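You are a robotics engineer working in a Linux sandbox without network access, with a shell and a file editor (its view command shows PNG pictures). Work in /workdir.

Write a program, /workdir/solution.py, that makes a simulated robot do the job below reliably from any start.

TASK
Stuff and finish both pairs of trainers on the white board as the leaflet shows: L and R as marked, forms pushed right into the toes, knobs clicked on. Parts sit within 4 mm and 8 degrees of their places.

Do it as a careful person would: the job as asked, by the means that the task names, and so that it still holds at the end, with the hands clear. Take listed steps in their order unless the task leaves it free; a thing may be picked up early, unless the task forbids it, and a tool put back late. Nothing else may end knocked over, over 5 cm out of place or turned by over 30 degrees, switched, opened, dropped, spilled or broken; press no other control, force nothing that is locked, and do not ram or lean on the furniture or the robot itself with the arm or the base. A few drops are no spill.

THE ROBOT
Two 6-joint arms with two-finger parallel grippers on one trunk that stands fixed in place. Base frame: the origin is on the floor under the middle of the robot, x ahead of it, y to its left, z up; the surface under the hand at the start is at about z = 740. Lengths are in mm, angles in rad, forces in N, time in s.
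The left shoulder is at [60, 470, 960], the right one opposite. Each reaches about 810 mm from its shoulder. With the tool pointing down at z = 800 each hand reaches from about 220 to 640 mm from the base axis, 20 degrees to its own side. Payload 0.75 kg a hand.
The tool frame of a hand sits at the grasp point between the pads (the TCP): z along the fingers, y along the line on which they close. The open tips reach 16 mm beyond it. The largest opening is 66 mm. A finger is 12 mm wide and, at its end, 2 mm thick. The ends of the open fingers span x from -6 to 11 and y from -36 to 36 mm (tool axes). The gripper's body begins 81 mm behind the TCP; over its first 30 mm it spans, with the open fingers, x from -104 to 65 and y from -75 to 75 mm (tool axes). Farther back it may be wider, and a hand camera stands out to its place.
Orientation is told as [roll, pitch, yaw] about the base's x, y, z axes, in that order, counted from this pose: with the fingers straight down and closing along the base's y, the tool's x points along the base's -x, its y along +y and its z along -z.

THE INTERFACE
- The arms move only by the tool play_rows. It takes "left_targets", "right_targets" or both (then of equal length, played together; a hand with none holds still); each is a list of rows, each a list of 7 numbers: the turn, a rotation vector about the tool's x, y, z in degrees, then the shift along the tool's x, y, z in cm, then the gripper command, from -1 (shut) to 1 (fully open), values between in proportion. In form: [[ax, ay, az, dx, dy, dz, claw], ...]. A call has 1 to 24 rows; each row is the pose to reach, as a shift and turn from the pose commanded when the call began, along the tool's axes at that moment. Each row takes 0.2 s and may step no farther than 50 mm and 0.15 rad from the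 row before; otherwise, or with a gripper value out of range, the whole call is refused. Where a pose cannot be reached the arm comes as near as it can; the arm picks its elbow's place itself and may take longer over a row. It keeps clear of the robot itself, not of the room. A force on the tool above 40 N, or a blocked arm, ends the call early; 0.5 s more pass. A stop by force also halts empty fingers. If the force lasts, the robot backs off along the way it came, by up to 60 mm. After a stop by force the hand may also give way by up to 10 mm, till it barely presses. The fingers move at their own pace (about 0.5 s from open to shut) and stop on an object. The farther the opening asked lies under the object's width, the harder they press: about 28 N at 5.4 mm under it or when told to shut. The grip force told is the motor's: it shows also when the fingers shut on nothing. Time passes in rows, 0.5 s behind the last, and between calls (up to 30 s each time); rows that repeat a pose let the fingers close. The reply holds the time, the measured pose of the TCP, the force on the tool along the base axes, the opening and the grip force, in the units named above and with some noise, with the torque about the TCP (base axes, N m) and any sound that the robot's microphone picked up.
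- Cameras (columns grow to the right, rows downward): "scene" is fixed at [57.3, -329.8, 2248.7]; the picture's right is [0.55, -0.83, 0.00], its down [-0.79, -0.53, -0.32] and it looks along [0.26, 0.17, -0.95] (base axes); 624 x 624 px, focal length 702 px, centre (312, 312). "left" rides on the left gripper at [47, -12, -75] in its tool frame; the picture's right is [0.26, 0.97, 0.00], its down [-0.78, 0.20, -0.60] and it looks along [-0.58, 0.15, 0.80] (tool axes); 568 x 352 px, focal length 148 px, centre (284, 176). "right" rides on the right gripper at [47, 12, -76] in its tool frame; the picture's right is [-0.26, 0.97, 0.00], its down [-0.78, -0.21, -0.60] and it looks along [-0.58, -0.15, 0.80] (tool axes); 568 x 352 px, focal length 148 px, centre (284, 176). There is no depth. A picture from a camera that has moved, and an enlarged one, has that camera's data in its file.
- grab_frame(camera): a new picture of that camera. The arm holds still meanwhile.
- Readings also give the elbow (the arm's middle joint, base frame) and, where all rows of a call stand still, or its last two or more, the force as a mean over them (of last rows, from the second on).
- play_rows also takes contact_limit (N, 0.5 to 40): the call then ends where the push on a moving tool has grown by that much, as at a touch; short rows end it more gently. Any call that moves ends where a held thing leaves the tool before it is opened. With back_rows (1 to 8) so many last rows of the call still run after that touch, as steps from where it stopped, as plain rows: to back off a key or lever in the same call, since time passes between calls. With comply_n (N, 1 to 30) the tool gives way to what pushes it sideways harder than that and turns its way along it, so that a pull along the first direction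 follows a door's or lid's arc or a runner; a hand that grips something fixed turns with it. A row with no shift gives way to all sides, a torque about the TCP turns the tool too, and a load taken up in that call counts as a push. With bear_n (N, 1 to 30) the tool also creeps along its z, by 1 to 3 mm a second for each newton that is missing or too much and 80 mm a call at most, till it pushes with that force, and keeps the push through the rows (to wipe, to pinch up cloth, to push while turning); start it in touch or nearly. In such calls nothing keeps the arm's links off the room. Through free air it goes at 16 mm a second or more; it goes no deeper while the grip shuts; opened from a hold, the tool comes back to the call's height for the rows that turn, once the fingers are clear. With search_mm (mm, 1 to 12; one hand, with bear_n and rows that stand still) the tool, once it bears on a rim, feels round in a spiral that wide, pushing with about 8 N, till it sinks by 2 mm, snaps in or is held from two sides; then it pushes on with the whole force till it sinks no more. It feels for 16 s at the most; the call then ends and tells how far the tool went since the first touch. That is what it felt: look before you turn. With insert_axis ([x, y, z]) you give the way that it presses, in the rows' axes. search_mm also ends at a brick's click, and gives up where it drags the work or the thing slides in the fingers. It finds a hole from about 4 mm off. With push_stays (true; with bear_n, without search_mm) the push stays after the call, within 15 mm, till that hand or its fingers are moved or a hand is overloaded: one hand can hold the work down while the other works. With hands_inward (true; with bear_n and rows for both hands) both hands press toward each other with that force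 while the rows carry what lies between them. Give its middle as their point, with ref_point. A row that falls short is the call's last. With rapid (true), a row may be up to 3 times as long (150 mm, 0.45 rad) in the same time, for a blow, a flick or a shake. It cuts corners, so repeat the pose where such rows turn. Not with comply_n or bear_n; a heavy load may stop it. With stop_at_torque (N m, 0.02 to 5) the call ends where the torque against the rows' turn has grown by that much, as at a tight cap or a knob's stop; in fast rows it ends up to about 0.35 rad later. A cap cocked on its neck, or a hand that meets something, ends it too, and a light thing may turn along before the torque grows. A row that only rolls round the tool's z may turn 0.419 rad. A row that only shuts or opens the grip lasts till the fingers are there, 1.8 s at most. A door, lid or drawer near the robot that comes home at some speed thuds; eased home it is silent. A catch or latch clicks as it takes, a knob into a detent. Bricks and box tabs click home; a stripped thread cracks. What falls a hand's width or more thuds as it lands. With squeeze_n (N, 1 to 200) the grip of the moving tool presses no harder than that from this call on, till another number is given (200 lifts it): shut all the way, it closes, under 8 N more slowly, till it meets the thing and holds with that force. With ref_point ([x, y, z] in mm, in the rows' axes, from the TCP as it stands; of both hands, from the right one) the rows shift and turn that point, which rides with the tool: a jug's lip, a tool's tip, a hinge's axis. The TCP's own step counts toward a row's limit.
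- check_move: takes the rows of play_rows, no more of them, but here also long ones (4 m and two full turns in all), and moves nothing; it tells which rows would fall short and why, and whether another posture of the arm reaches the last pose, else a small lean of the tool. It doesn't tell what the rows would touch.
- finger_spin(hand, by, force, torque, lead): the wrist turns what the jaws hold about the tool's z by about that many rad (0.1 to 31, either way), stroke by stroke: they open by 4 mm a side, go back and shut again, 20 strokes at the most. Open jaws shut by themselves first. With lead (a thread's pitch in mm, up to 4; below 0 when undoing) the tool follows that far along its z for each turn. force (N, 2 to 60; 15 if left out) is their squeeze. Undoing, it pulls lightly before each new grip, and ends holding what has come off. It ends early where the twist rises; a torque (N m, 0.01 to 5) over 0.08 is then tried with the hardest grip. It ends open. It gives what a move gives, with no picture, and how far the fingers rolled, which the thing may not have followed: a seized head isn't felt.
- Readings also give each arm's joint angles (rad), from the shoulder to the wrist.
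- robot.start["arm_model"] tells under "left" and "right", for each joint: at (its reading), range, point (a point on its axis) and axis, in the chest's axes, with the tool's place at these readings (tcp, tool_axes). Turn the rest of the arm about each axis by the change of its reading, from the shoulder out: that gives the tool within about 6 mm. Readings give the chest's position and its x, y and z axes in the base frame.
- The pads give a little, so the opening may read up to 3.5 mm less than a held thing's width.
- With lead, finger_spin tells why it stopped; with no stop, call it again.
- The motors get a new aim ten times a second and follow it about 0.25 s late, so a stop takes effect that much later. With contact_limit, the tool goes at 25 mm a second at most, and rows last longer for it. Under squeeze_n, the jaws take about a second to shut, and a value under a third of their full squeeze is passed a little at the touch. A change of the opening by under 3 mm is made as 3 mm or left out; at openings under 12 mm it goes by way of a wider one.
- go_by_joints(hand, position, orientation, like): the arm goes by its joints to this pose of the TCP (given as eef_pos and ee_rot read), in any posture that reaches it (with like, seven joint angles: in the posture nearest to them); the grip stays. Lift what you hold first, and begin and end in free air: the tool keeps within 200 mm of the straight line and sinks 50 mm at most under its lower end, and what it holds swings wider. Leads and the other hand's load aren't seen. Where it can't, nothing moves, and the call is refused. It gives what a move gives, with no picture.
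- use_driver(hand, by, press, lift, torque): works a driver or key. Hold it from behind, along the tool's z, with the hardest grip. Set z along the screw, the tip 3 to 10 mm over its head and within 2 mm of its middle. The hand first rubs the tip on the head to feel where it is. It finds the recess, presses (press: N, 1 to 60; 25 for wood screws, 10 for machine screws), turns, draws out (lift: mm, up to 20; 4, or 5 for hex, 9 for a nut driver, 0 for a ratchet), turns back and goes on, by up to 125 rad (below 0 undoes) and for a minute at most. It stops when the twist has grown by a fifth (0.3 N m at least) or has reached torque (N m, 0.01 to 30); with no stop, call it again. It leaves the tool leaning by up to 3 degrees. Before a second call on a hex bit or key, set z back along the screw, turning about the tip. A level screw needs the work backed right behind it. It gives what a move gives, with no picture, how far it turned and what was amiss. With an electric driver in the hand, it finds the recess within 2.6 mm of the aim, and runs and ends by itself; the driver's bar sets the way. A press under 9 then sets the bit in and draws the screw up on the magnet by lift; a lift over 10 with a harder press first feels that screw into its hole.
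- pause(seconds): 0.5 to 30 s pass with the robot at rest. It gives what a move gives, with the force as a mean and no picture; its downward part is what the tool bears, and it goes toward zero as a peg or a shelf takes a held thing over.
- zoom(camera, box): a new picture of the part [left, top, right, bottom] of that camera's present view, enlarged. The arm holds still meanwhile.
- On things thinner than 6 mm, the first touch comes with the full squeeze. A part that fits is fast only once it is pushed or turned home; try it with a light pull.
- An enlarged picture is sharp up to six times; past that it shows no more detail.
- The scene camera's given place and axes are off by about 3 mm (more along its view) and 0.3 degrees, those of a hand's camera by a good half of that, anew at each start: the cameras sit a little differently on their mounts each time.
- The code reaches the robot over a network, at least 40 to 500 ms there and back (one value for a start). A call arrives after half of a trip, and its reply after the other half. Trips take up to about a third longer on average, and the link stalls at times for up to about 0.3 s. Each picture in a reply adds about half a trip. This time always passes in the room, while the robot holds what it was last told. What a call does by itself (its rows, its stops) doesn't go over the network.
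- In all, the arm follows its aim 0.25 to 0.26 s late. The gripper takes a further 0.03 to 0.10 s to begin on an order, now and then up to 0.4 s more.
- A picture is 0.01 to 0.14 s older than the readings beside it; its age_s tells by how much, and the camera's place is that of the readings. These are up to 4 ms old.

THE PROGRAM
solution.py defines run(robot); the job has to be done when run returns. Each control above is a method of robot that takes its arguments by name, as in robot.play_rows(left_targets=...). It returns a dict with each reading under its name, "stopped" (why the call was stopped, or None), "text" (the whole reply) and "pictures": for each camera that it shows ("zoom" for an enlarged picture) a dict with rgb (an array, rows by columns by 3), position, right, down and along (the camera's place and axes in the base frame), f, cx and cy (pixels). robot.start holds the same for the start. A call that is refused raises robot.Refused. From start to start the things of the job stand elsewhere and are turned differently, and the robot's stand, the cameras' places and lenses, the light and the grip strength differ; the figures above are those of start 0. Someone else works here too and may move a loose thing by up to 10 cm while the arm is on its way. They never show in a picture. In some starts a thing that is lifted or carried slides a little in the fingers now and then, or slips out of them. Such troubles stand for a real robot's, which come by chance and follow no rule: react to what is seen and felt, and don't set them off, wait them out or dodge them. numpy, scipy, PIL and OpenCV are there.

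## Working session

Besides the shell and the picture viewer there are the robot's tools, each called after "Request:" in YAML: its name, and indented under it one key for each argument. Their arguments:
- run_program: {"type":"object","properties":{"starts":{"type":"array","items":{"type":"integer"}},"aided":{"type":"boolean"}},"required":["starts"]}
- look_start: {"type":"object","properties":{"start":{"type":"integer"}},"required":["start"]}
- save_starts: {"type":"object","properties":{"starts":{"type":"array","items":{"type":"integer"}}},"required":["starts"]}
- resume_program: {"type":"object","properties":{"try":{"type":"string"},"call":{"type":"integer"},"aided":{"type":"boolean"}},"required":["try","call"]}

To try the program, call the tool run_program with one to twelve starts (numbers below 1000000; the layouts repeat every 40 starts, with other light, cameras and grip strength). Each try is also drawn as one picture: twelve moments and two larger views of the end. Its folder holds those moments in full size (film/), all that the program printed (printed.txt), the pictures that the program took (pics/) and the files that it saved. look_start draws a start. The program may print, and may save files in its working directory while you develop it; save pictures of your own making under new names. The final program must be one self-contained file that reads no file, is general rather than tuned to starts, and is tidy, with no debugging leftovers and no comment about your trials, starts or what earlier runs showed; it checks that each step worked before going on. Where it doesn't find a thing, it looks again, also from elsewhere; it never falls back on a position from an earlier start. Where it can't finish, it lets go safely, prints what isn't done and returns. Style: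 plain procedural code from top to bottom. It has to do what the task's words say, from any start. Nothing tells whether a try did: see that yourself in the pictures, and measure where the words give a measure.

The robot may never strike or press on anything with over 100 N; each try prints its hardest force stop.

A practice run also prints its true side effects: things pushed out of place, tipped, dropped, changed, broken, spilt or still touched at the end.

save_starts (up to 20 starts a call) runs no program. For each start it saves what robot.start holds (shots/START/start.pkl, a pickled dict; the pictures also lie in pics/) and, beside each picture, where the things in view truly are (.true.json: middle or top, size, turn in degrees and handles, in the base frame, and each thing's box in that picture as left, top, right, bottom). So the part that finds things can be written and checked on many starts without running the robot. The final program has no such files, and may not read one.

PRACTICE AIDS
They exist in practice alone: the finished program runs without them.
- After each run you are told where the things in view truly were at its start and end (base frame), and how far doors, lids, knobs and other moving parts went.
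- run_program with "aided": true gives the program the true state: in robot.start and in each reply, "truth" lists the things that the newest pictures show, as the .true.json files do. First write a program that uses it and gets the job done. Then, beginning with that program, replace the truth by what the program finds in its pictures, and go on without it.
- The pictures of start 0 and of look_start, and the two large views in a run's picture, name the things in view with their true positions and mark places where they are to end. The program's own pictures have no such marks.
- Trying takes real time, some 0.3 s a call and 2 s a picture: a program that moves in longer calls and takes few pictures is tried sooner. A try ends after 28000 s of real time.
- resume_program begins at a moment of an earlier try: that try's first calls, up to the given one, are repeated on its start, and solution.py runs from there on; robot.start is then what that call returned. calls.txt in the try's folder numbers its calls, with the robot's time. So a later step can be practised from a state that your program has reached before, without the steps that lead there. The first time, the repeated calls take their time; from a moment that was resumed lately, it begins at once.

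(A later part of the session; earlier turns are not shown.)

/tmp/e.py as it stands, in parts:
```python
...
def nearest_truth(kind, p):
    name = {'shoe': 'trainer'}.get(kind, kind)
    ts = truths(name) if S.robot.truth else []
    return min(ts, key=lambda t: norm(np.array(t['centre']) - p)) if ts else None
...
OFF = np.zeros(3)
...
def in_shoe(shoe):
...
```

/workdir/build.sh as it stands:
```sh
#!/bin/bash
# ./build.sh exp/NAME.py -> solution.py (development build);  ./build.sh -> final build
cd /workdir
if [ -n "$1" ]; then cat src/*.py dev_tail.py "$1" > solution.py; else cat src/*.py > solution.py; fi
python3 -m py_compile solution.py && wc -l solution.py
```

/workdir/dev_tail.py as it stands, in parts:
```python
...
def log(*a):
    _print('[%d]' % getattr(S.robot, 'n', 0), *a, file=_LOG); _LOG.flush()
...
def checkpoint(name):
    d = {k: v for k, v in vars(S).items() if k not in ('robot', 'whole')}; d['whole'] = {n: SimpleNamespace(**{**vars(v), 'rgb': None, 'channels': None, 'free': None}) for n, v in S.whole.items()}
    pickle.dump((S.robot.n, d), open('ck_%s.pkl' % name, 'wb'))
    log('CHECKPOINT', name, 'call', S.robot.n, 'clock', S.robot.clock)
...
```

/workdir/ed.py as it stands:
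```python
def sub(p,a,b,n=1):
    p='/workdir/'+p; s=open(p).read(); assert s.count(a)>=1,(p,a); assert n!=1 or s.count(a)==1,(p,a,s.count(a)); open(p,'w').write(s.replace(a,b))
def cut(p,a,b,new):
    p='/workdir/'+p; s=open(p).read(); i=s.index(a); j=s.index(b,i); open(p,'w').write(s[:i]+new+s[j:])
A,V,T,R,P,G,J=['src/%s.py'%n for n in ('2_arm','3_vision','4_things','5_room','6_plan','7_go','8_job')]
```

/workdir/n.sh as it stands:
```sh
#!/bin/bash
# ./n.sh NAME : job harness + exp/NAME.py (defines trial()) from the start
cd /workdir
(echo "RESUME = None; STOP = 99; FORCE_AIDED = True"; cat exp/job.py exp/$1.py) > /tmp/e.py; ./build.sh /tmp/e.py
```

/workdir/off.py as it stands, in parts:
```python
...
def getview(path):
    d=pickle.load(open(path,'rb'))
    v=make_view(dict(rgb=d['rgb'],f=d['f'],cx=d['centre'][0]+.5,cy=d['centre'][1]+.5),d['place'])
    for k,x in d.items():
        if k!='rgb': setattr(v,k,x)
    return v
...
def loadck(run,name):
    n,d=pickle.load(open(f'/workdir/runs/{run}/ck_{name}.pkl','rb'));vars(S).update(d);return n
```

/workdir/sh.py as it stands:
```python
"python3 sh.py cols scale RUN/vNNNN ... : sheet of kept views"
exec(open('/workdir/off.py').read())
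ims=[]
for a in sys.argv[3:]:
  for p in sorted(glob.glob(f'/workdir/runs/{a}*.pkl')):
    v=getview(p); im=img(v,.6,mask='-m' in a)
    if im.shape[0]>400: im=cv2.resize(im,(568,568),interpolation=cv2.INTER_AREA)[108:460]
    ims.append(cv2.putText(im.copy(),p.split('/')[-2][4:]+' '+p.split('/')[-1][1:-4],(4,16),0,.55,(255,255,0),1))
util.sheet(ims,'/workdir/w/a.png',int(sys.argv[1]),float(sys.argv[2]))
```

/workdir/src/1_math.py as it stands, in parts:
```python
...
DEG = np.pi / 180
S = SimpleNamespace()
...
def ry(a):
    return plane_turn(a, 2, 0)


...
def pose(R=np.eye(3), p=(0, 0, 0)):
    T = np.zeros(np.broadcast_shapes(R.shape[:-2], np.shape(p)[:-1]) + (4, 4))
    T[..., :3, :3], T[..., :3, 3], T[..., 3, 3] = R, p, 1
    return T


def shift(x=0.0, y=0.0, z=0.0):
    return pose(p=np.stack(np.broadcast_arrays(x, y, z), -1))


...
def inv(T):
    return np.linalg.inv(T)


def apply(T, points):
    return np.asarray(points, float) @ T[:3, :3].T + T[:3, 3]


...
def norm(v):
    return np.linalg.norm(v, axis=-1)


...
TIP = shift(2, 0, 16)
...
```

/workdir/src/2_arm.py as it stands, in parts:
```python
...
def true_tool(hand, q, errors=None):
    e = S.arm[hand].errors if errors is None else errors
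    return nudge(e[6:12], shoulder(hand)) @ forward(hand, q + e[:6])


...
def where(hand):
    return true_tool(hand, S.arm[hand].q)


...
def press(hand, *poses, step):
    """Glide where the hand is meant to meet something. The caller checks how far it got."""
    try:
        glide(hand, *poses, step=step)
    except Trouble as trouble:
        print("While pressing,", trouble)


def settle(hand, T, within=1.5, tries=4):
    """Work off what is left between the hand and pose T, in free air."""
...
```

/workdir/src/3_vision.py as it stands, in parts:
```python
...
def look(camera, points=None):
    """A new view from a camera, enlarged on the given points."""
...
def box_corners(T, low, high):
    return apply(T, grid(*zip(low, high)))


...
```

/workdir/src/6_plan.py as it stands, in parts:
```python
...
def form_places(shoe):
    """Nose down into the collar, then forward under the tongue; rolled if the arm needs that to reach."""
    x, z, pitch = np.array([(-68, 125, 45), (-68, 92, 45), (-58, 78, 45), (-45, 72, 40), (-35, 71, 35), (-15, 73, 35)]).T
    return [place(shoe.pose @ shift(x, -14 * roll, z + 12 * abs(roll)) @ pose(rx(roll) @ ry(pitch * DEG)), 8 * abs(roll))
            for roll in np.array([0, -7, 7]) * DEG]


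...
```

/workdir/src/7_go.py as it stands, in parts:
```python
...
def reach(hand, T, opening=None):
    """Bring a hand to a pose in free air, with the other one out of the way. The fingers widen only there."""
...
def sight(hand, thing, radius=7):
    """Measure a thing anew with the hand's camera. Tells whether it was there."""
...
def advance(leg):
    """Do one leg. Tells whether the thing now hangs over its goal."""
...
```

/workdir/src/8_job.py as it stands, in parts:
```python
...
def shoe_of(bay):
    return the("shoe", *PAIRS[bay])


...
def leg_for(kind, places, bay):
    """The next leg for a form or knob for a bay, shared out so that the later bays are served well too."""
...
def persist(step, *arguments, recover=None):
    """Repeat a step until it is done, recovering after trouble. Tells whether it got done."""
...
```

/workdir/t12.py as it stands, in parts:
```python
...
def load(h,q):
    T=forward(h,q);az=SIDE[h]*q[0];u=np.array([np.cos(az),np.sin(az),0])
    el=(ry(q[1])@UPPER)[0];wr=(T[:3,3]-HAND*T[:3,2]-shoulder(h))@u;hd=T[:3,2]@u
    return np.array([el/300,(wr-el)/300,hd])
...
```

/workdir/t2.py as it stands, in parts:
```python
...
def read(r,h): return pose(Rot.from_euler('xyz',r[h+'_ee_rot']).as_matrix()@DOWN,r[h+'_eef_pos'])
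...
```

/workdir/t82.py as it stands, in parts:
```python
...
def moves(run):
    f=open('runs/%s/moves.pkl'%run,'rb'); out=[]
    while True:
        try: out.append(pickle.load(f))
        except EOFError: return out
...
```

```bash
cd /workdir; sed -n '/STEP 22 /,$p' runs/075_start174/log.txt | grep -v "lookout\|fingers" | cut -c1-200 | head -14; echo; sed -n '/STEP 15 /,/STEP 19/p' runs/075_start163/log.txt | grep -v "lookout\|CHECKP\|  fingers" | cut -c1-200 | awk '/sight/{n++; if(n>12 && n%6) next} {print}' | head -50
```

```text
[694] STEP 22 put_form (3,) cpu 53
[694]  leg form cost 3.9 right 2 to (-11.5 -151.4 81.0 @1.7) 
[697]   sight form True 27/33 (-151.4 -275.7 -0.0 @87.6) moved [ 0.7 -0.3] truth-me [-0.8 -0.4  0. ] yaw 0.4 tilt 0/0
[704]   held width 54.5 q [0.59 0.92 0.67 0.04 1.54 0.53] truth-me [-1.2 -0.4 -3.5] yaw 1.8 tilt 46/45
[705]   sight orange R shoe True 80/85 (7.0 -149.1 10.7 @1.8) moved [3.5 1.8] truth-me [-3.7 -0.6 -2.7] yaw 0.1 tilt 0/0
[710] While pressing, the right arm was stopped: stopped in row 22 (right hand): the force on the tool passed its limit at 40 N (the readings are from after the stop); the commanded pose is now the me
[711] Trouble: the form does not go into the orange R shoe
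[711] RECOVER
[714] Trouble: the right arm was stopped: stopped in row 6 (right hand): the force on the tool passed its limit at 40 N (the readings are from after the stop); the commanded pose is now the measured o
[714] RECOVER
[717] Trouble: the right arm was stopped: stopped in row 6 (right hand): the force on the tool passed its limit at 40 N (the readings are from after the stop); the commanded pose is now the measured o
[717] RECOVER
[720] Trouble: the right arm was stopped: stopped in row 5 (right hand): the force on the tool passed its limit at 48 N (the readings are from after the stop); the commanded pose is now the measured o
[720] RECOVER

[470] STEP 15 seat_shoe (1,) cpu 37
[470]  leg black R shoe cost 7.7 left 33 to (10.0 350.0 0.0 @-60.0) REGRIP
[472]   sight black R shoe True 112/137 (22.4 313.6 0.0 @-86.9) moved [ 0.1 -0.1] truth-me [-0.9 -0.4 -0. ] yaw 0.1 tilt 0/0
[479]   held width 18.6 q [ 0.35  0.8   0.95 -0.06  1.2   0.07] truth-me [-0.6  0.6 -0.6] yaw 0.3 tilt 0/0
[482]   let go dp [0.5 0.2 0.1] dr [ 0.1  0.1 -0.1] 18.6
[484]  leg black R shoe cost 4.6 left 229 to (3.3 50.0 8.0 @-0.0) 
[486]   sight black R shoe True 63/71 (10.4 349.5 0.0 @-59.7) moved [ 0.4 -0.5] truth-me [-1.1  1.6 -0. ] yaw -0.1 tilt 0/0
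[495]   held width 18.6 q [ 0.73  0.98  0.86 -0.44  0.42  0.47] truth-me [-0.5  1.2 -0.6] yaw -0.8 tilt 0/0
[498]   let go dp [-0.2 -0.1  0.7] dr [ 0.2 -0.1 -0.1] 18.6
[500]  leg black R shoe cost 5.1 left 229 to (3.3 50.0 8.0 @-0.0) 
[502]   sight black R shoe True 56/64 (1.9 51.2 8.0 @-0.4) moved [-1.4  1.2] truth-me [ 1.4 -0.1 -0. ] yaw -0.4 tilt 0/0
[502] STEP 16 bring_near (2,) cpu 38
[502] STEP 17 put_form (2,) cpu 44
[502]  leg form cost 5.3 right 4 to (-12.7 -51.3 82.5 @4.5) 
[508]   sight form True 23/33 (-177.3 -412.4 0.0 @94.3) moved [0.1 3. ] truth-me [ 2.1 -3.1 -0. ] yaw -0.1 tilt 0/0
[518]   held width 54.2 q [0.66 0.85 0.8  0.06 1.29 0.62] truth-me [-1.4 -0.4  0.9] yaw -5.9 tilt 45/45
[519]   sight orange L shoe True 52/56 (5.6 -49.0 8.0 @-0.6) moved [3.3 0.7] truth-me [-3.  -0.9  0. ] yaw 0.8 tilt 0/0
[521]   let go dp [-3.2  4.   2.3] dr [ 0.2  0.2 -0.3] 53.8
[524]   AFTER shoe (11.6 -46.9 8.0 @-2.8) tilt 0 form [-42.   -1.9  58. ] yaw -7 tilt 120
[524] STEP 18 drag_form (2,) cpu 45
[527]   sight orange L shoe True 52/88 (16.4 -44.6 5.4 @-3.0) moved [10.8  4.3] truth-me [-0.6 -0.5  2.8] yaw 0.1 tilt 0/5
[532]   sight orange L shoe False 19/112 (16.4 -44.6 5.4 @-3.0) moved [0. 0.] truth-me [-0.6 -0.5  2.8] yaw 0.1 tilt 0/5
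[537]   sight orange L shoe False 40/84 (16.4 -44.6 5.4 @-3.0) moved [0. 0.] truth-me [-0.6 -0.5  2.8] yaw 0.1 tilt 0/5
[542]   sight orange L shoe False 16/114 (16.4 -44.6 5.4 @-3.0) moved [0. 0.] truth-me [-0.6 -0.5  2.8] yaw 0.1 tilt 0/5
[547]   sight orange L shoe False 17/114 (16.4 -44.6 5.4 @-3.0) moved [0. 0.] truth-me [-0.6 -0.5  2.8] yaw 0.1 tilt 0/5
[552]   sight orange L shoe False 19/102 (16.4 -44.6 5.4 @-3.0) moved [0. 0.] truth-me [-1.6 -1.5  2.8] yaw 0.1 tilt 0/5
[557]   sight orange L shoe False 16/114 (16.4 -44.6 5.4 @-3.0) moved [0. 0.] truth-me [-0.6 -0.5  2.8] yaw 0.1 tilt 0/5
[587]   sight orange L shoe False 14/112 (16.4 -44.6 5.4 @-3.0) moved [0. 0.] truth-me [-0.6 -0.5  2.8] yaw 0.1 tilt 0/5
[608] Trouble: the form does not move in the orange L shoe
[608] RECOVER
[620] survey True (-580.9 31.3 -740.0 @0.2)  off [-5.74  1.88  0.  ]
[620]  leg orange L shoe cost 3.3 right 26 to (3.3 -50.0 8.0 @-0.0) 
[634]   held width 18.4 q [0.58 0.92 0.78 0.   0.83 0.04] truth-me [-0.7 -1.   1.6] yaw 1.4 tilt 1/0
[641]   let go dp [-0.  -0.2 -0.1] dr [-0.3 -0.3  0.4] 18.4
[644]   sight orange L shoe True 76/104 (2.0 -50.9 8.0 @1.5) moved [-1.3 -0.9] truth-me [ 0.7 -0.  -0. ] yaw 0.7 tilt 0/0
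[645]   dragged -52.4,5,51 -32.9,2,47 -53.5,5,51 -29.8,-1,45 -54.1,5,51 -30.5,4,46 -54.2,6,51 -30.8,5,45 -53.3,5,50 -30.6,6,45 -53.5,5,50 -31.8,7,46 -53.9,4,51 -30.4,5,45 -53.2,4,50 -31.2,6,46 -53.7,4
[656]   dragged -56.5,3,46 -52.8,4,45 -46.5,4,43 -41.6,2,40 -33.9,3,36 -26.7,6,37 COLLAR shoe (5.6 -49.9 8.0 @2.2) tilt 0 form [-37.   -0.4  62. ] yaw 1 tilt 112
[656] STEP 19 push_form (2,) cpu 50
```

```bash
cd /workdir; python3 sh.py 3 0.9 075_start163/v0518 075_start163/v0519 075_start163/v0524 075_start174/v0704 075_start174/v0705 075_start163/v0527; cat > mvp.py <<'E'
import sys
from off import *
run,ck,bay,a,b=sys.argv[1],sys.argv[2],int(sys.argv[3]),int(sys.argv[4]),int(sys.argv[5])
loadck(run,ck); shoe=shoe_of(bay); I=inv(shoe.pose)
f=open(f'runs/{run}/moves.pkl','rb')
while True:
    try: m=pickle.load(f)
    except EOFError: break
    if a<=m['call']<=b:
        W=I@true_tool(m['hand'],m['q'])@TIP; Wa=I@true_tool(m['hand'],m['path'][-1])@TIP
        print(m['call'],m['who'][-3:],'aim',Wa[:3,3].round(1),'got',W[:3,3].round(1),np.round(m['F']),m['w'])
E
python3 mvp.py 075_start163 17 2 517 523; python3 mvp.py 075_start174 22 3 703 712; sed -n '706,713p' runs/075_start174/calls.txt | cut -c1-250
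```

```text
519 ['put_form', 'settle', 'glide'] aim [-54.   -1.  128.9] got [-54.1  -1.2 128.5] [-22. -18.  -2.] 54.2
520 ['put_form', 'press', 'glide'] aim [-1.6 -1.4 78.7] got [-4.8  2.6 81. ] [-26. -17.   3.] 53.8
522 ['put_form', 'let_go', 'glide'] aim [-54.   -1.  128.9] got [-55.5  -0.1 127.4] [24. 19. -0.] 65.8
705 ['put_form', 'settle', 'glide'] aim [-55.8  -0.  127.8] got [-56.1  -1.3 122.4] [15. 11. -3.] 54.5
706 ['put_form', 'settle', 'glide'] aim [-55.8   0.6 129.8] got [-55.9  -0.1 124.5] [-4. -3. -8.] 54.5
707 ['put_form', 'settle', 'glide'] aim [-55.8   0.6 131.4] got [-56.1   0.4 125.5] [ 7.  4. -6.] 54.5
708 ['put_form', 'settle', 'glide'] aim [-55.7   0.3 132.5] got [-54.5   1.  135.7] [-4. -2. -8.] 54.5
710 ['put_form', 'press', 'glide'] aim [-55.8  -0.  127.8] got [-54.5   0.9 141.8] [ -3.  -2. -10.] 54.5
711 ['put_back', 'reach', 'travel'] aim [-158.2 -113.6   54.2] got [-147.3 -112.8   75.6] [ 3. -0. 12.] 54.5
706 1420.2 s play_rows
707 1421.6 s play_rows
708 1422.9 s play_rows
709 1424.3 s play_rows
710 1429.6 s play_rows
711 1434.2 s play_rows
712 1439.2 s play_rows
713 1440.4 s go_by_joints
```

View /workdir/w/a.png

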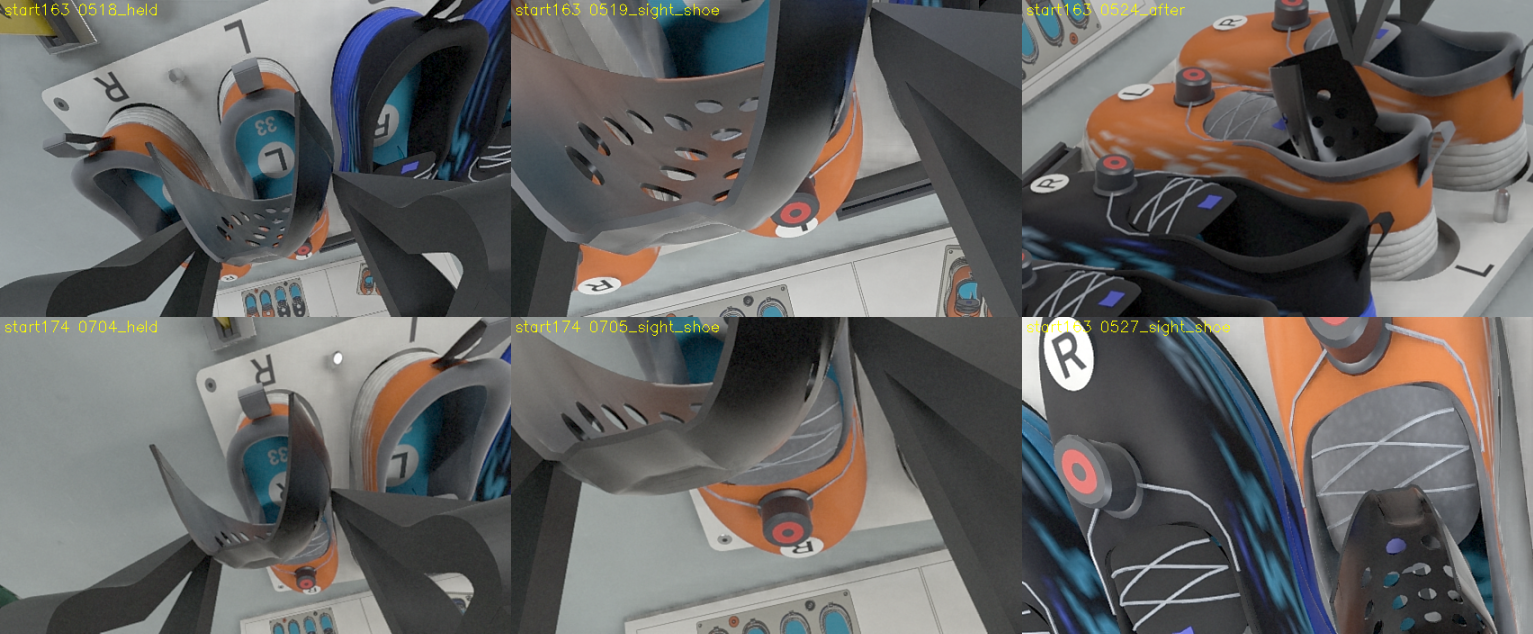

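```bash
cd /workdir; cat > exp/f41.py <<'E'
PATHS = dict(
 old=[(-68, 125, 45), (-68, 92, 45), (-58, 78, 45), (-45, 72, 40), (-41, 71.6, 38)],
 low=[(-78, 125, 45), (-78, 96, 45), (-67, 78, 45), (-60, 73, 45), (-45, 72, 38), (-41, 72, 37)],
 up=[(-78, 125, 45), (-78, 96, 45), (-67, 78, 45), (-60, 73, 45), (-52, 73, 40), (-41, 75, 36)])
def tongue_state(hand, shoe):
    look('scene', box_corners(shoe.pose, (-120, -60, 0), (120, 60, 120)))
    t1 = S.robot.truth
    s = nearest_truth('shoe', shoe.pose[:3, 3] + [0, 0, 47]); f = nearest_truth('form', apply(shoe.pose, [-40, 0, 80]))
    tg = [t for t in t1 if 'tongue' in t['name'] and norm(np.array(t['centre']) + OFF - apply(shoe.pose, [2, 0, 65])) < 45]
    return 'tongue %s %s' % (tg[0].get('now') if tg else '?', in_shoe(shoe))
def trial():
    persist(find_board); persist(get_ready, recover=survey); persist(seat_shoe, 0, recover=survey)
    shoe = shoe_of(0)
    while True:
        leg = leg_for("form", form_places, 0)
        if advance(leg): break
    hand = leg.hand
    checkpoint('01')
    for dx, dy, dz in [(0, 0, 0), (4, 0, 0), (4, 0, 4), (0, 4, -3), (0, -4, -3), (7, 0, 0), (7, 0, 4), (10, 0, 0)]:
        for name, steps in PATHS.items():
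            x, z, pitch = np.array(steps).T
            P = shift(x + dx, dy, z + dz) @ pose(ry(pitch * DEG))
            reach(hand, shoe.pose @ shift(-80, 0, 25) @ P[0] @ leg.grip)
            sight(hand, shoe)
            path = shoe.pose @ P @ leg.grip
            reach(hand, path[0]); settle(hand, path[0])
            press(hand, *path[1:], step=5)
            log('TRY', name, (dx, dy, dz), tongue_state(hand, shoe), 'miss', (inv(shoe.pose) @ where(hand) - inv(shoe.pose) @ path[-1])[:3, 3].round(1), S.arm[hand].width)
            press(hand, *path[-2::-1], step=6)
            if S.arm[hand].width < 40: return
E
./n.sh f41
```

```text
2342 solution.py
```

Request:
run_program:
  starts: [4,14]
  aided: true

```text
start 4: the program ran to its end; ended at 315 s after 170 calls; force stops 0; side effects: none; picture: runs/076_start4/film.png
truly, at the start (base frame, mm): small black trainer middle [555.0, -238.0, 787.0], turned -92.0 degrees; small shoe form middle [279.0, 430.0, 756.0], turned 134.0 degrees; small black trainer middle [517.0, 418.0, 787.0], turned -78.0 degrees; small shoe form middle [322.0, 282.0, 756.0], turned 176.0 degrees; small orange trainer middle [518.0, 279.0, 787.0], turned -86.0 degrees; small shoe form middle [348.0, -262.0, 756.0], turned 30.0 degrees; small orange trainer middle [535.0, -459.0, 787.0], turned -37.0 degrees; small shoe form middle [346.0, -470.0, 756.0], turned 162.0 degrees; black size ring middle [324.0, -105.0, 747.0], turned 1.0 degrees; orange size ring middle [315.0, -33.0, 747.0], turned 50.0 degrees; yellow lot card middle [312.0, -163.0, 782.0], turned -5.0 degrees; lacing knob middle [339.0, 122.0, 746.0], turned -93.0 degrees; lacing knob middle [312.0, 194.0, 746.0], turned 67.0 degrees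; lacing knob middle [335.0, 60.0, 746.0], turned 130.0 degrees; lacing knob middle [283.0, 55.0, 746.0], turned -167.0 degrees; card stand middle [312.0, -163.0, 749.0], turned -5.0 degrees
truly, at the end (base frame, mm): small black trainer middle [496.0, 162.0, 795.0], turned -88.0 degrees; small shoe form middle [279.0, 430.0, 756.0], turned 134.0 degrees; small black trainer middle [517.0, 418.0, 787.0], turned -78.0 degrees; small shoe form middle [441.0, 171.0, 809.0], turned 40.0 degrees; small orange trainer middle [518.0, 279.0, 787.0], turned -86.0 degrees; small shoe form middle [348.0, -262.0, 756.0], turned 30.0 degrees; small orange trainer middle [535.0, -459.0, 787.0], turned -37.0 degrees; small shoe form middle [346.0, -470.0, 756.0], turned 162.0 degrees; black size ring middle [324.0, -105.0, 747.0], turned 1.0 degrees; orange size ring middle [315.0, -33.0, 747.0], turned 50.0 degrees; yellow lot card middle [312.0, -163.0, 782.0], turned -5.0 degrees; lacing knob middle [339.0, 122.0, 746.0], turned -93.0 degrees; lacing knob middle [312.0, 194.0, 746.0], turned 67.0 degrees; lacing knob middle [335.0, 60.0, 746.0], turned 130.0 degrees; lacing knob middle [283.0, 55.0, 746.0], turned -167.0 degrees; small black left trainer tongue middle [498.0, 163.0, 812.0], turned to -0.4 degrees (shut -40.0, open 75.0)
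truly, parts that move: small orange left trainer tongue turns from -40 (shut) to 75 (open) degrees: 0 at the start, 0 to 0 on the way, 0 at the end; small black left trainer tongue turns from -40 (shut) to 75 (open) degrees: 0 at the start, -40 to 31.1 on the way, -0.4 at the end
While pressing, the left arm was stopped: stopped in row 19 (left hand): the held thing left the tool; the commanded pose is now the measured one

start 14: the program ran to its end; ended at 431 s after 260 calls; force stops 0; side effects: kids form1 on the floor; picture: runs/076_start14/film.png
truly, at the start (base frame, mm): small black trainer middle [598.0, -252.0, 787.0], turned -81.0 degrees; small shoe form middle [382.0, 423.0, 756.0], turned 54.0 degrees; small black trainer middle [576.0, 479.0, 787.0], turned 34.0 degrees; small shoe form middle [448.0, 284.0, 756.0], turned 161.0 degrees; small orange trainer middle [663.0, 273.0, 787.0], turned 98.0 degrees; small shoe form middle [435.0, -261.0, 756.0], turned -2.0 degrees; small orange trainer middle [618.0, -413.0, 787.0], turned -68.0 degrees; small shoe form middle [402.0, -432.0, 756.0], turned -4.0 degrees; black size ring middle [432.0, -73.0, 747.0], turned 63.0 degrees; orange size ring middle [367.0, -90.0, 747.0], turned 46.0 degrees; yellow lot card middle [418.0, -153.0, 782.0], turned 0.0 degrees; lacing knob middle [404.0, 187.0, 746.0], turned -23.0 degrees; lacing knob middle [445.0, 117.0, 746.0], turned -78.0 degrees; lacing knob middle [412.0, 67.0, 746.0], turned -154.0 degrees; lacing knob middle [404.0, -16.0, 746.0], turned -70.0 degrees; card stand middle [418.0, -153.0, 749.0], turned 0.0 degrees
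truly, at the end (base frame, mm): small black trainer middle [597.0, 160.0, 798.0], turned -86.0 degrees; small shoe form middle [382.0, 423.0, 756.0], turned 54.0 degrees; small black trainer middle [576.0, 479.0, 787.0], turned 34.0 degrees; small shoe form middle [-25.0, 355.0, 29.0], turned 27.0 degrees; small orange trainer middle [663.0, 273.0, 787.0], turned 98.0 degrees; small shoe form middle [435.0, -261.0, 756.0], turned -2.0 degrees; small orange trainer middle [618.0, -413.0, 787.0], turned -68.0 degrees; small shoe form middle [402.0, -432.0, 756.0], turned -4.0 degrees; black size ring middle [432.0, -73.0, 747.0], turned 63.0 degrees; orange size ring middle [367.0, -90.0, 747.0], turned 46.0 degrees; yellow lot card middle [418.0, -153.0, 782.0], turned 0.0 degrees; lacing knob middle [404.0, 187.0, 746.0], turned -23.0 degrees; lacing knob middle [445.0, 117.0, 746.0], turned -78.0 degrees; lacing knob middle [412.0, 67.0, 746.0], turned -154.0 degrees; lacing knob middle [404.0, -16.0, 746.0], turned -70.0 degrees; small black left trainer tongue middle [601.0, 161.0, 815.0], turned to 0.0 degrees (shut -40.0, open 75.0)
truly, parts that move: small orange left trainer tongue turns from -40 (shut) to 75 (open) degrees: 0 at the start, 0 to 0 on the way, 0 at the end; small black left trainer tongue turns from -40 (shut) to 75 (open) degrees: 0 at the start, -40 to 30.2 on the way, 0 at the end
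^^^^^^^^^^^^^^^^^
  File "solution.py", line 258, in play
    raise Trouble("the %s arm was stopped: %s" % (hand, reply["stopped"] or "out of reach"))
<run_path>.Trouble: the left arm was stopped: stopped in row 4 (left hand): the held thing left the tool; the commanded pose is now the measured one
```

```bash
cd /workdir; grep -h "TRY" runs/076_start4/log.txt | cut -c1-200; echo; grep -h "TRY" runs/076_start14/log.txt | cut -c1-200
```

```text
[121] TRY old (0, 0, 0) tongue 23.2 shoe (3.2 149.2 8.0 @-0.1) tilt 0 form [-31.    0.3  85. ] yaw -1 tilt 38 miss [ 0.2 -0.2  0.1] 54.6
[127] TRY low (0, 0, 0) tongue 31.1 shoe (3.2 149.2 8.0 @-0.1) tilt 0 form [-25.   -1.7  86. ] yaw -2 tilt 37 miss [ 1.2 -3.   3.6] 54.6
[133] TRY up (0, 0, 0) tongue 28.1 shoe (3.2 149.2 8.0 @-0.1) tilt 0 form [-28.    1.3  86. ] yaw -1 tilt 36 miss [-0.8 -0.4  0.4] 54.6
[139] TRY old (4, 0, 0) tongue -40.0 shoe (10.2 147.2 8.0 @0.9) tilt 0 form [-32.   -0.1  91. ] yaw -1 tilt 52 miss [-3.7 -4.  11.1] 54.3
[148] TRY low (4, 0, 0) tongue 30.9 shoe (10.2 147.2 8.0 @-1.1) tilt 0 form [-26.   -1.2  88. ] yaw 1 tilt 39 miss [ 1.4 -1.1  1.8] 54.3
[156] TRY up (4, 0, 0) tongue 31.0 shoe (10.2 147.2 8.0 @-1.1) tilt 0 form [-25.    0.9  87. ] yaw 1 tilt 39 miss [-0.4  0.1 -0.3] 54.3
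[163] TRY old (4, 0, 4) tongue -40.0 shoe (10.2 147.2 8.0 @-0.1) tilt 0 form [-21.   -0.7  97. ] yaw -1 tilt 63 miss [-0.1 -1.7 13.7] 54.0
[169] TRY low (4, 0, 4) tongue -0.8 shoe (9.2 146.2 8.0 @1.9) tilt 0 form [-65.6  12.6  69. ] yaw 111 tilt 92 miss [ 1.2 -2.6  3.4] 0.0

[143] TRY old (0, 0, 0) tongue 21.5 shoe (3.6 151.5 8.0 @-1.9) tilt 0 form [-32.   -1.8  85. ] yaw -2 tilt 38 miss [-0.5 -1.   0. ] 54.8
[150] TRY low (0, 0, 0) tongue 22.4 shoe (3.6 151.5 8.0 @-1.9) tilt 0 form [-31.   -1.8  85. ] yaw -2 tilt 37 miss [-0.2 -1.8 -0.5] 54.8
[158] TRY up (0, 0, 0) tongue 24.1 shoe (3.6 151.5 8.0 @-1.9) tilt 0 form [-33.   -1.9  88. ] yaw -2 tilt 36 miss [-1.2 -1.1  0.1] 54.8
[165] TRY old (4, 0, 0) tongue 25.6 shoe (3.6 151.5 8.0 @-1.9) tilt 0 form [-26.9  -2.6  84. ] yaw -2 tilt 38 miss [-0.8 -1.6 -0.4] 54.8
[173] TRY low (4, 0, 0) tongue 23.3 shoe (3.6 151.5 8.0 @-1.9) tilt 0 form [-27.   -1.6  82. ] yaw -3 tilt 37 miss [-0.8 -1.6 -3.4] 54.6
[180] TRY up (4, 0, 0) tongue 28.5 shoe (3.6 151.5 8.0 @-1.9) tilt 0 form [-28.   -1.7  88. ] yaw -3 tilt 36 miss [-0.8 -1.  -0.8] 54.6
[186] TRY old (4, 0, 4) tongue -40.0 shoe (9.6 150.5 8.0 @-0.9) tilt 0 form [-30.   -1.2  94. ] yaw -2 tilt 49 miss [-1.9 -3.8  9.2] 54.6
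[192] TRY low (4, 0, 4) tongue 27.1 shoe (9.6 150.5 8.0 @-0.9) tilt 0 form [-27.   -3.2  86. ] yaw -2 tilt 40 miss [ 0.4 -2.5 -3.5] 54.6
[200] TRY up (4, 0, 4) tongue 30.2 shoe (9.6 150.5 8.0 @-0.9) tilt 0 form [-29.   -2.2  92. ] yaw -2 tilt 39 miss [-1.8 -1.9  0.3] 54.6
[208] TRY old (0, 4, -3) tongue 19.6 shoe (9.6 150.5 8.0 @-0.9) tilt 0 form [-30.1   2.8  81. ] yaw -2 tilt 43 miss [-0.7 -1.3  0. ] 54.3
[214] TRY low (0, 4, -3) tongue 19.8 shoe (9.6 151.5 8.0 @-2.9) tilt 0 form [-31.1  -0.3  83. ] yaw -1 tilt 40 miss [-0.7 -2.4  0.8] 54.3
[221] TRY up (0, 4, -3) tongue 20.9 shoe (8.6 152.5 8.0 @-3.9) tilt 0 form [-32.1   0.1  84. ] yaw 0 tilt 39 miss [-0.3 -1.5 -0.7] 54.3
[231] TRY old (0, -4, -3) tongue 17.2 shoe (8.6 150.5 8.0 @-0.9) tilt 0 form [-32.   -2.3  81. ] yaw -5 tilt 41 miss [-0.3 -0.7 -0.5] 54.3
[240] TRY low (0, -4, -3) tongue 21.1 shoe (6.6 148.5 8.0 @3.1) tilt 0 form [-29.2  -3.2  81. ] yaw -6 tilt 40 miss [ 0.6 -3.  -0.9] 54.3
[249] TRY up (0, -4, -3) tongue 20.9 shoe (6.6 147.5 8.0 @3.1) tilt 1 form [-31.2  -4.1  84. ] yaw -2 tilt 39 miss [ 0.5 -0.4 -1. ] 54.3
[256] TRY old (7, 0, 0) tongue -27.4 shoe (11.6 144.5 5.0 @4.1) tilt 4 form [-31.    0.5  86. ] yaw -2 tilt 71 miss [-4.2 -3.5  2.6] 54.3
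```

```bash
cd /workdir; python3 - <<'E'
import re
s=open('exp/f41.py').read()
s=s[s.index('def tongue_state'):]
s='''PATHS = dict(
 up=[(-78, 125, 45), (-78, 96, 45), (-67, 78, 45), (-60, 73, 45), (-52, 73, 40), (-41, 75, 36)],
 far=[(-81, 125, 45), (-81, 98, 45), (-70, 80, 47), (-62, 73, 47), (-53, 73, 41), (-41, 75, 36)])
'''+s.replace("[(0, 0, 0), (4, 0, 0), (4, 0, 4), (0, 4, -3), (0, -4, -3), (7, 0, 0), (7, 0, 4), (10, 0, 0)]","[(0, 0, 0), (-4, 0, 0), (4, 0, 4), (7, 0, 0), (7, 0, 4), (-4, 0, -4), (0, 4, 0), (0, -4, 0), (-7, 0, 0), (10, 0, 0), (10, 0, 4), (13, 0, 0)]")
open('exp/f41.py','w').write(s)
E
./n.sh f41
```

```text
2341 solution.py
```

Request:
run_program:
  starts: [4,14]
  aided: true

```text
start 4: the program ran to its end; ended at 581 s after 300 calls; force stops 0; side effects: kids form1 is still touched; picture: runs/077_start4/film.png
truly, at the start (base frame, mm): small black trainer middle [555.0, -238.0, 787.0], turned -92.0 degrees; small shoe form middle [279.0, 430.0, 756.0], turned 134.0 degrees; small black trainer middle [517.0, 418.0, 787.0], turned -78.0 degrees; small shoe form middle [322.0, 282.0, 756.0], turned 176.0 degrees; small orange trainer middle [518.0, 279.0, 787.0], turned -86.0 degrees; small shoe form middle [348.0, -262.0, 756.0], turned 30.0 degrees; small orange trainer middle [535.0, -459.0, 787.0], turned -37.0 degrees; small shoe form middle [346.0, -470.0, 756.0], turned 162.0 degrees; black size ring middle [324.0, -105.0, 747.0], turned 1.0 degrees; orange size ring middle [315.0, -33.0, 747.0], turned 50.0 degrees; yellow lot card middle [312.0, -163.0, 782.0], turned -5.0 degrees; lacing knob middle [339.0, 122.0, 746.0], turned -93.0 degrees; lacing knob middle [312.0, 194.0, 746.0], turned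 67.0 degrees; lacing knob middle [335.0, 60.0, 746.0], turned 130.0 degrees; lacing knob middle [283.0, 55.0, 746.0], turned -167.0 degrees; card stand middle [312.0, -163.0, 749.0], turned -5.0 degrees
truly, at the end (base frame, mm): small black trainer middle [525.0, 161.0, 800.0], turned -92.0 degrees; small shoe form middle [279.0, 430.0, 756.0], turned 134.0 degrees; small black trainer middle [517.0, 418.0, 787.0], turned -78.0 degrees; small shoe form middle [460.0, 165.0, 881.0], turned -91.0 degrees; small orange trainer middle [518.0, 279.0, 787.0], turned -86.0 degrees; small shoe form middle [348.0, -262.0, 756.0], turned 30.0 degrees; small orange trainer middle [535.0, -459.0, 787.0], turned -37.0 degrees; small shoe form middle [346.0, -470.0, 756.0], turned 162.0 degrees; black size ring middle [324.0, -105.0, 747.0], turned 1.0 degrees; orange size ring middle [315.0, -33.0, 747.0], turned 50.0 degrees; yellow lot card middle [312.0, -163.0, 782.0], turned -5.0 degrees; lacing knob middle [339.0, 122.0, 746.0], turned -93.0 degrees; lacing knob middle [312.0, 194.0, 746.0], turned 67.0 degrees; lacing knob middle [335.0, 60.0, 746.0], turned 130.0 degrees; lacing knob middle [283.0, 55.0, 746.0], turned -167.0 degrees; small black left trainer tongue middle [526.0, 162.0, 818.0], turned to 1.8 degrees (shut -40.0, open 75.0)
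truly, parts that move: small orange left trainer tongue turns from -40 (shut) to 75 (open) degrees: 0 at the start, 0 to 0 on the way, 0 at the end; small black left trainer tongue turns from -40 (shut) to 75 (open) degrees: 0 at the start, -38.9 to 41.1 on the way, 1.8 at the end

start 14: the program ran to its end; ended at 545 s after 316 calls; force stops 0; side effects: kids form1 is still touched; picture: runs/077_start14/film.png
truly, at the start (base frame, mm): small black trainer middle [598.0, -252.0, 787.0], turned -81.0 degrees; small shoe form middle [382.0, 423.0, 756.0], turned 54.0 degrees; small black trainer middle [576.0, 479.0, 787.0], turned 34.0 degrees; small shoe form middle [448.0, 284.0, 756.0], turned 161.0 degrees; small orange trainer middle [663.0, 273.0, 787.0], turned 98.0 degrees; small shoe form middle [435.0, -261.0, 756.0], turned -2.0 degrees; small orange trainer middle [618.0, -413.0, 787.0], turned -68.0 degrees; small shoe form middle [402.0, -432.0, 756.0], turned -4.0 degrees; black size ring middle [432.0, -73.0, 747.0], turned 63.0 degrees; orange size ring middle [367.0, -90.0, 747.0], turned 46.0 degrees; yellow lot card middle [418.0, -153.0, 782.0], turned 0.0 degrees; lacing knob middle [404.0, 187.0, 746.0], turned -23.0 degrees; lacing knob middle [445.0, 117.0, 746.0], turned -78.0 degrees; lacing knob middle [412.0, 67.0, 746.0], turned -154.0 degrees; lacing knob middle [404.0, -16.0, 746.0], turned -70.0 degrees; card stand middle [418.0, -153.0, 749.0], turned 0.0 degrees
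truly, at the end (base frame, mm): small black trainer middle [595.0, 162.0, 795.0], turned -87.0 degrees; small shoe form middle [382.0, 423.0, 756.0], turned 54.0 degrees; small black trainer middle [576.0, 479.0, 787.0], turned 34.0 degrees; small shoe form middle [534.0, 162.0, 885.0], turned -87.0 degrees; small orange trainer middle [663.0, 273.0, 787.0], turned 98.0 degrees; small shoe form middle [435.0, -261.0, 756.0], turned -2.0 degrees; small orange trainer middle [618.0, -413.0, 787.0], turned -68.0 degrees; small shoe form middle [402.0, -432.0, 756.0], turned -4.0 degrees; black size ring middle [432.0, -73.0, 747.0], turned 63.0 degrees; orange size ring middle [367.0, -90.0, 747.0], turned 46.0 degrees; yellow lot card middle [418.0, -153.0, 782.0], turned 0.0 degrees; lacing knob middle [404.0, 187.0, 746.0], turned -23.0 degrees; lacing knob middle [445.0, 117.0, 746.0], turned -78.0 degrees; lacing knob middle [412.0, 67.0, 746.0], turned -154.0 degrees; lacing knob middle [404.0, -16.0, 746.0], turned -70.0 degrees; small black left trainer tongue middle [597.0, 163.0, 813.0], turned to 2.4 degrees (shut -40.0, open 75.0)
truly, parts that move: small orange left trainer tongue turns from -40 (shut) to 75 (open) degrees: 0 at the start, 0 to 0 on the way, 0 at the end; small black left trainer tongue turns from -40 (shut) to 75 (open) degrees: 0 at the start, -2.8 to 38 on the way, 2.4 at the end
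Trouble: the right arm was stopped: stopped in row 5 (right hand): the held thing left the tool; the commanded pose is now the measured one
```

```bash
cd /workdir; for s in 4 14; do grep -h "TRY" runs/077_start$s/log.txt | cut -c7-200 | sed 's/TRY//; s/tilt/t/g; s/  */ /g'; echo; done
```

```text
 up (0, 0, 0) tongue 26.0 shoe (4.2 150.2 8.0 @-0.1) t 0 form [-31. 0.3 89. ] yaw -2 t 36 miss [-1.1 -0.2 0.9] 54.6
 far (0, 0, 0) tongue 25.2 shoe (4.2 150.2 8.0 @-0.1) t 0 form [-31. -0.7 88. ] yaw -1 t 36 miss [-0.2 -0.9 -0.2] 54.6
 up (-4, 0, 0) tongue 21.7 shoe (4.2 150.2 8.0 @-0.1) t 0 form [-34. -0.7 87. ] yaw -1 t 36 miss [ 0.3 -0.7 -0.6] 54.6
 far (-4, 0, 0) tongue 20.8 shoe (4.2 150.2 8.0 @-0.1) t 0 form [-35. -0.7 88. ] yaw -1 t 36 miss [-0.5 -1.2 -0. ] 54.6
 up (4, 0, 4) tongue 35.2 shoe (4.2 150.2 8.0 @-0.1) t 0 form [-24. 0.3 89. ] yaw -1 t 36 miss [-0.3 -0.2 -0.2] 54.6
 far (4, 0, 4) tongue 35.0 shoe (4.2 150.2 8.0 @-0.1) t 0 form [-24. 0.3 90. ] yaw -1 t 36 miss [-1.2 -0.3 0.8] 54.6
 up (7, 0, 0) tongue 36.0 shoe (4.2 150.2 8.0 @-0.1) t 0 form [-20. -0.7 85. ] yaw -1 t 36 miss [-0.6 -1.1 0.3] 54.6
 far (7, 0, 0) tongue 35.1 shoe (4.2 150.2 8.0 @-0.1) t 0 form [-21. -0.7 85. ] yaw -2 t 36 miss [-0.2 -0.3 -0.4] 54.6
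 up (7, 0, 4) tongue 38.6 shoe (4.2 150.2 8.0 @-0.1) t 0 form [-21. 0.3 88. ] yaw -1 t 36 miss [-0.6 -0.7 -0.1] 54.6
 far (7, 0, 4) tongue 41.1 shoe (4.2 150.2 8.0 @-0.1) t 0 form [-20. 0.3 90. ] yaw -1 t 36 miss [-0. -0.7 0.9] 54.6
 up (-4, 0, -4) tongue 17.8 shoe (4.2 150.2 8.0 @-0.1) t 0 form [-35. -1.7 84. ] yaw -1 t 36 miss [-0.8 -0.9 0.1] 54.6
 far (-4, 0, -4) tongue 17.3 shoe (4.2 150.2 8.0 @0.9) t 0 form [-36. -1.1 84. ] yaw -2 t 36 miss [-1.1 -0.9 0.7] 54.3
 up (0, 4, 0) tongue 23.8 shoe (0.2 150.2 7.0 @-1.1) t 0 form [-32.1 2.7 89. ] yaw -1 t 36 miss [-1. -0.8 0.2] 54.6
 far (0, 4, 0) tongue 24.7 shoe (0.2 151.2 8.0 @-0.1) t 0 form [-32. 3.3 89. ] yaw -2 t 36 miss [-1. -1.1 1. ] 54.3
 up (0, -4, 0) tongue 24.9 shoe (0.2 151.2 8.0 @0.9) t 0 form [-32. -3.1 88. ] yaw -2 t 36 miss [-1.4 -0.9 0.3] 54.3
 far (0, -4, 0) tongue 27.6 shoe (-0.8 150.2 8.0 @1.9) t 0 form [-30.1 -3.7 89. ] yaw -2 t 36 miss [ 0.1 -0.8 0.8] 54.3
 up (-7, 0, 0) tongue 17.1 shoe (-0.8 150.2 8.0 @2.9) t 0 form [-38. 0.3 89. ] yaw -2 t 36 miss [-0.6 -0.5 0.5] 54.3
 far (-7, 0, 0) tongue 17.8 shoe (-0.8 150.2 8.0 @1.9) t 0 form [-38. -1.4 88. ] yaw -1 t 36 miss [-0.2 -1.1 0.1] 54.3
 up (10, 0, 0) tongue 39.1 shoe (-0.8 150.2 8.0 @1.9) t 0 form [-20. -1. 87.] yaw -1 t 36 miss [-0.1 -1.4 -1. ] 54.3
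 far (10, 0, 0) tongue 36.9 shoe (-0.8 150.2 8.0 @1.9) t 0 form [-22. 0.1 88. ] yaw -1 t 36 miss [-0.2 -0.9 0.2] 54.3
 up (10, 0, 4) tongue -38.9 shoe (9.2 149.2 8.0 @0.9) t 0 form [-27. 0.8 85. ] yaw 1 t 63 miss [-1.7 -1. -0.7] 54.3
 far (10, 0, 4) tongue -11.8 shoe (19.1 144.2 4.0 @4.9) t 9 form [-35.9 2.4 94. ] yaw -5 t 64 miss [-5.9 -5.8 1.9] 54.3
 up (13, 0, 0) tongue -2.3 shoe (33.1 144.1 14.0 @0.9) t 1 form [-36.9 2.9 80. ] yaw 0 t 63 miss [-1.3 -2.1 0.2] 54.3
 far (13, 0, 0) tongue 26.8 shoe (39.1 146.1 6.0 @-2.1) t 4 form [-27. -0.6 88. ] yaw 1 t 61 miss [-0.6 -0.6 0.1] 54.3

 up (0, 0, 0) tongue 24.4 shoe (3.7 150.5 8.0 @0.1) t 0 form [-31. 0.3 87. ] yaw -2 t 36 miss [-0.4 -0.2 -0.1] 54.8
 far (0, 0, 0) tongue 24.4 shoe (3.7 150.5 8.0 @0.1) t 0 form [-31. -0.7 87. ] yaw -2 t 36 miss [-0.8 -0.8 -0.5] 54.8
 up (-4, 0, 0) tongue 20.9 shoe (3.7 150.5 8.0 @0.1) t 0 form [-35. -0.7 87. ] yaw -2 t 36 miss [-0.1 -0.8 -0.4] 54.8
 far (-4, 0, 0) tongue 21.1 shoe (3.7 150.5 8.0 @0.1) t 0 form [-35. -0.7 87. ] yaw -2 t 36 miss [-0.7 -0.6 -0.1] 54.8
 up (4, 0, 4) tongue 31.9 shoe (3.7 150.5 8.0 @0.1) t 0 form [-28. -0.7 91. ] yaw -2 t 36 miss [-1. -0.3 -0.2] 54.8
 far (4, 0, 4) tongue 31.8 shoe (3.7 150.5 8.0 @0.1) t 0 form [-28. 0.3 91. ] yaw -1 t 36 miss [-1. -0.1 0. ] 54.8
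 up (7, 0, 0) tongue 32.7 shoe (3.7 150.5 8.0 @0.1) t 0 form [-25. -0.7 88. ] yaw -1 t 36 miss [-0.5 -0.8 0.3] 54.8
 far (7, 0, 0) tongue 32.9 shoe (3.7 150.5 8.0 @0.1) t 0 form [-24. -0.7 87. ] yaw -1 t 36 miss [-0.4 -0.2 -0.3] 54.8
 up (7, 0, 4) tongue 38.0 shoe (3.7 150.5 8.0 @0.1) t 0 form [-21. -0.7 89. ] yaw -2 t 37 miss [-0.8 -0.8 -0.5] 54.8
 far (7, 0, 4) tongue 34.9 shoe (3.7 150.5 8.0 @0.1) t 0 form [-25. -0.7 91. ] yaw 0 t 39 miss [-0.4 -1. -0.1] 54.6
 up (-4, 0, -4) tongue 17.0 shoe (3.7 150.5 8.0 @0.1) t 0 form [-35. -1.7 85. ] yaw 0 t 39 miss [-0.9 -0.8 1.2] 54.6
 far (-4, 0, -4) tongue 16.6 shoe (1.7 150.5 8.0 @0.1) t 0 form [-35. -1.7 84. ] yaw 0 t 39 miss [ 0.5 -1.3 0.6] 54.6
 up (0, 4, 0) tongue 19.4 shoe (-0.3 149.5 6.0 @-0.9) t 2 form [-32.1 2.7 89. ] yaw 0 t 39 miss [ 0.7 -0.6 -0.2] 54.3
 far (0, 4, 0) tongue 20.0 shoe (-0.3 149.5 7.0 @-0.9) t 1 form [-33.1 2.7 88. ] yaw -1 t 39 miss [-0.2 -1.1 -0.9] 54.3
 up (0, -4, 0) tongue 23.1 shoe (-0.3 150.5 8.0 @0.1) t 0 form [-33. -2.7 87. ] yaw -1 t 39 miss [-0.6 0.1 -0. ] 54.3
 far (0, -4, 0) tongue 22.4 shoe (-0.3 149.5 8.0 @1.1) t 0 form [-33.1 -4.1 87. ] yaw -1 t 40 miss [-0.3 -0.3 -0.1] 54.3
 up (-7, 0, 0) tongue 15.1 shoe (-0.3 148.5 8.0 @1.1) t 0 form [-39. -1. 88.] yaw -1 t 39 miss [ 0.3 -1. 0.1] 54.3
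 far (-7, 0, 0) tongue 7.6 shoe (-1.3 149.5 8.0 @1.1) t 0 form [-42. -1. 89.] yaw 0 t 43 miss [-0.5 -0.8 -0.2] 53.9
 up (10, 0, 0) tongue 28.3 shoe (0.7 151.5 8.0 @2.1) t 0 form [-27. 0.2 89. ] yaw 0 t 43 miss [ 0.2 -0.6 -0.1] 53.9
 far (10, 0, 0) tongue 28.6 shoe (1.7 151.5 8.0 @3.1) t 0 form [-26. 0.7 88. ] yaw 0 t 44 miss [-1.1 -0. -1.3] 53.9
 up (10, 0, 4) tongue 32.2 shoe (3.7 150.5 8.0 @3.1) t 0 form [-27. -0.3 92. ] yaw 0 t 43 miss [-0.5 -1.4 -0.9] 53.9
 far (10, 0, 4) tongue 34.5 shoe (4.7 150.5 8.0 @3.1) t 0 form [-25. -0.4 93. ] yaw 1 t 43 miss [-0.3 -0.6 -0.1] 53.9
 up (13, 0, 0) tongue 33.1 shoe (5.7 149.5 8.0 @3.1) t 0 form [-23. -0.5 88. ] yaw 0 t 43 miss [-0.9 -0.8 -0.9] 53.9
 far (13, 0, 0) tongue 33.5 shoe (7.7 147.5 8.0 @3.1) t 0 form [-23. 0.5 88. ] yaw 1 t 43 miss [-0.2 -1.1 -0.3] 53.9
```

```bash
cd /workdir; python3 - <<'E'
exec(open('/workdir/ed.py').read())
sub(P,'''    """Nose down into the collar, then forward under the tongue; rolled if the arm needs that to reach."""
    x, z, pitch = np.array([(-68, 125, 45), (-68, 92, 45), (-58, 78, 45), (-45, 72, 40), (-35, 71, 35), (-15, 73, 35)]).T
''','''    """Nose down into the collar, then forward and rising under the tongue; rolled if the arm needs that to reach."""
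    x, z, pitch = np.array([(-78, 125, 45), (-78, 96, 45), (-67, 78, 45), (-60, 73, 45), (-52, 73, 40), (-41, 75, 36),
                            (-15, 73, 35)]).T
''')
E
ls runs/075_start172/*.pkl | sed 's#.*/##' | sed -n '20,50p' | tr '\n' ' '; python3 - <<'E'
from off import *
v=getview(sorted(glob.glob('runs/075_start172/v*_lookout.pkl'))[0])
for t in v.truth:
    if 'trainer' in t['name']: print({k:t[k] for k in t if k not in('box',)})
E
```

```text
v0186_lookout.pkl v0188_lookout.pkl v0190_lookout.pkl v0192_lookout.pkl v0197_lookout.pkl v0200_lookout.pkl v0202_lookout.pkl v0205_lookout.pkl v0208_lookout.pkl v0211_lookout.pkl v0213_lookout.pkl v0216_lookout.pkl v0218_lookout.pkl v0220_lookout.pkl v0223_lookout.pkl v0225_lookout.pkl v0227_lookout.pkl v0230_lookout.pkl v0232_lookout.pkl v0234_lookout.pkl v0237_lookout.pkl v0239_lookout.pkl v0241_lookout.pkl v0251_table.pkl v0253_lookout.pkl v0255_lookout.pkl v0257_lookout.pkl v0259_lookout.pkl v0262_lookout.pkl v0265_lookout.pkl v0267_lookout.pkl {'name': 'small black trainer', 'centre': [588.0, 214.0, 795.0], 'size': [81.0, 222.0, 94.0], 'yaw': -89.0, 'tilt': 0, 'foot_top_z': [748.0, 842.0]}
{'name': 'small black trainer', 'centre': [592.0, 111.0, 801.0], 'size': [81.0, 222.0, 94.0], 'yaw': -84.0, 'tilt': 7, 'foot_top_z': [744.0, 859.0]}
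{'name': 'small orange trainer', 'centre': [691.0, 354.0, 787.0], 'size': [81.0, 222.0, 94.0], 'yaw': -91.0, 'tilt': 0, 'foot_top_z': [740.0, 834.0]}
{'name': 'small orange trainer', 'centre': [672.0, -402.0, 787.0], 'size': [81.0, 222.0, 94.0], 'yaw': 85.0, 'tilt': 0, 'foot_top_z': [740.0, 834.0]}
{'name': 'small black left trainer tongue', 'centre': [590.0, 215.0, 813.0], 'moves': 'turns', 'axis': [-0.01, 1.0, 0.0], 'pivot': [611.0, 215.0, 811.0], 'now': 0.4, 'shut_open': [-40.0, 75.0]}
```

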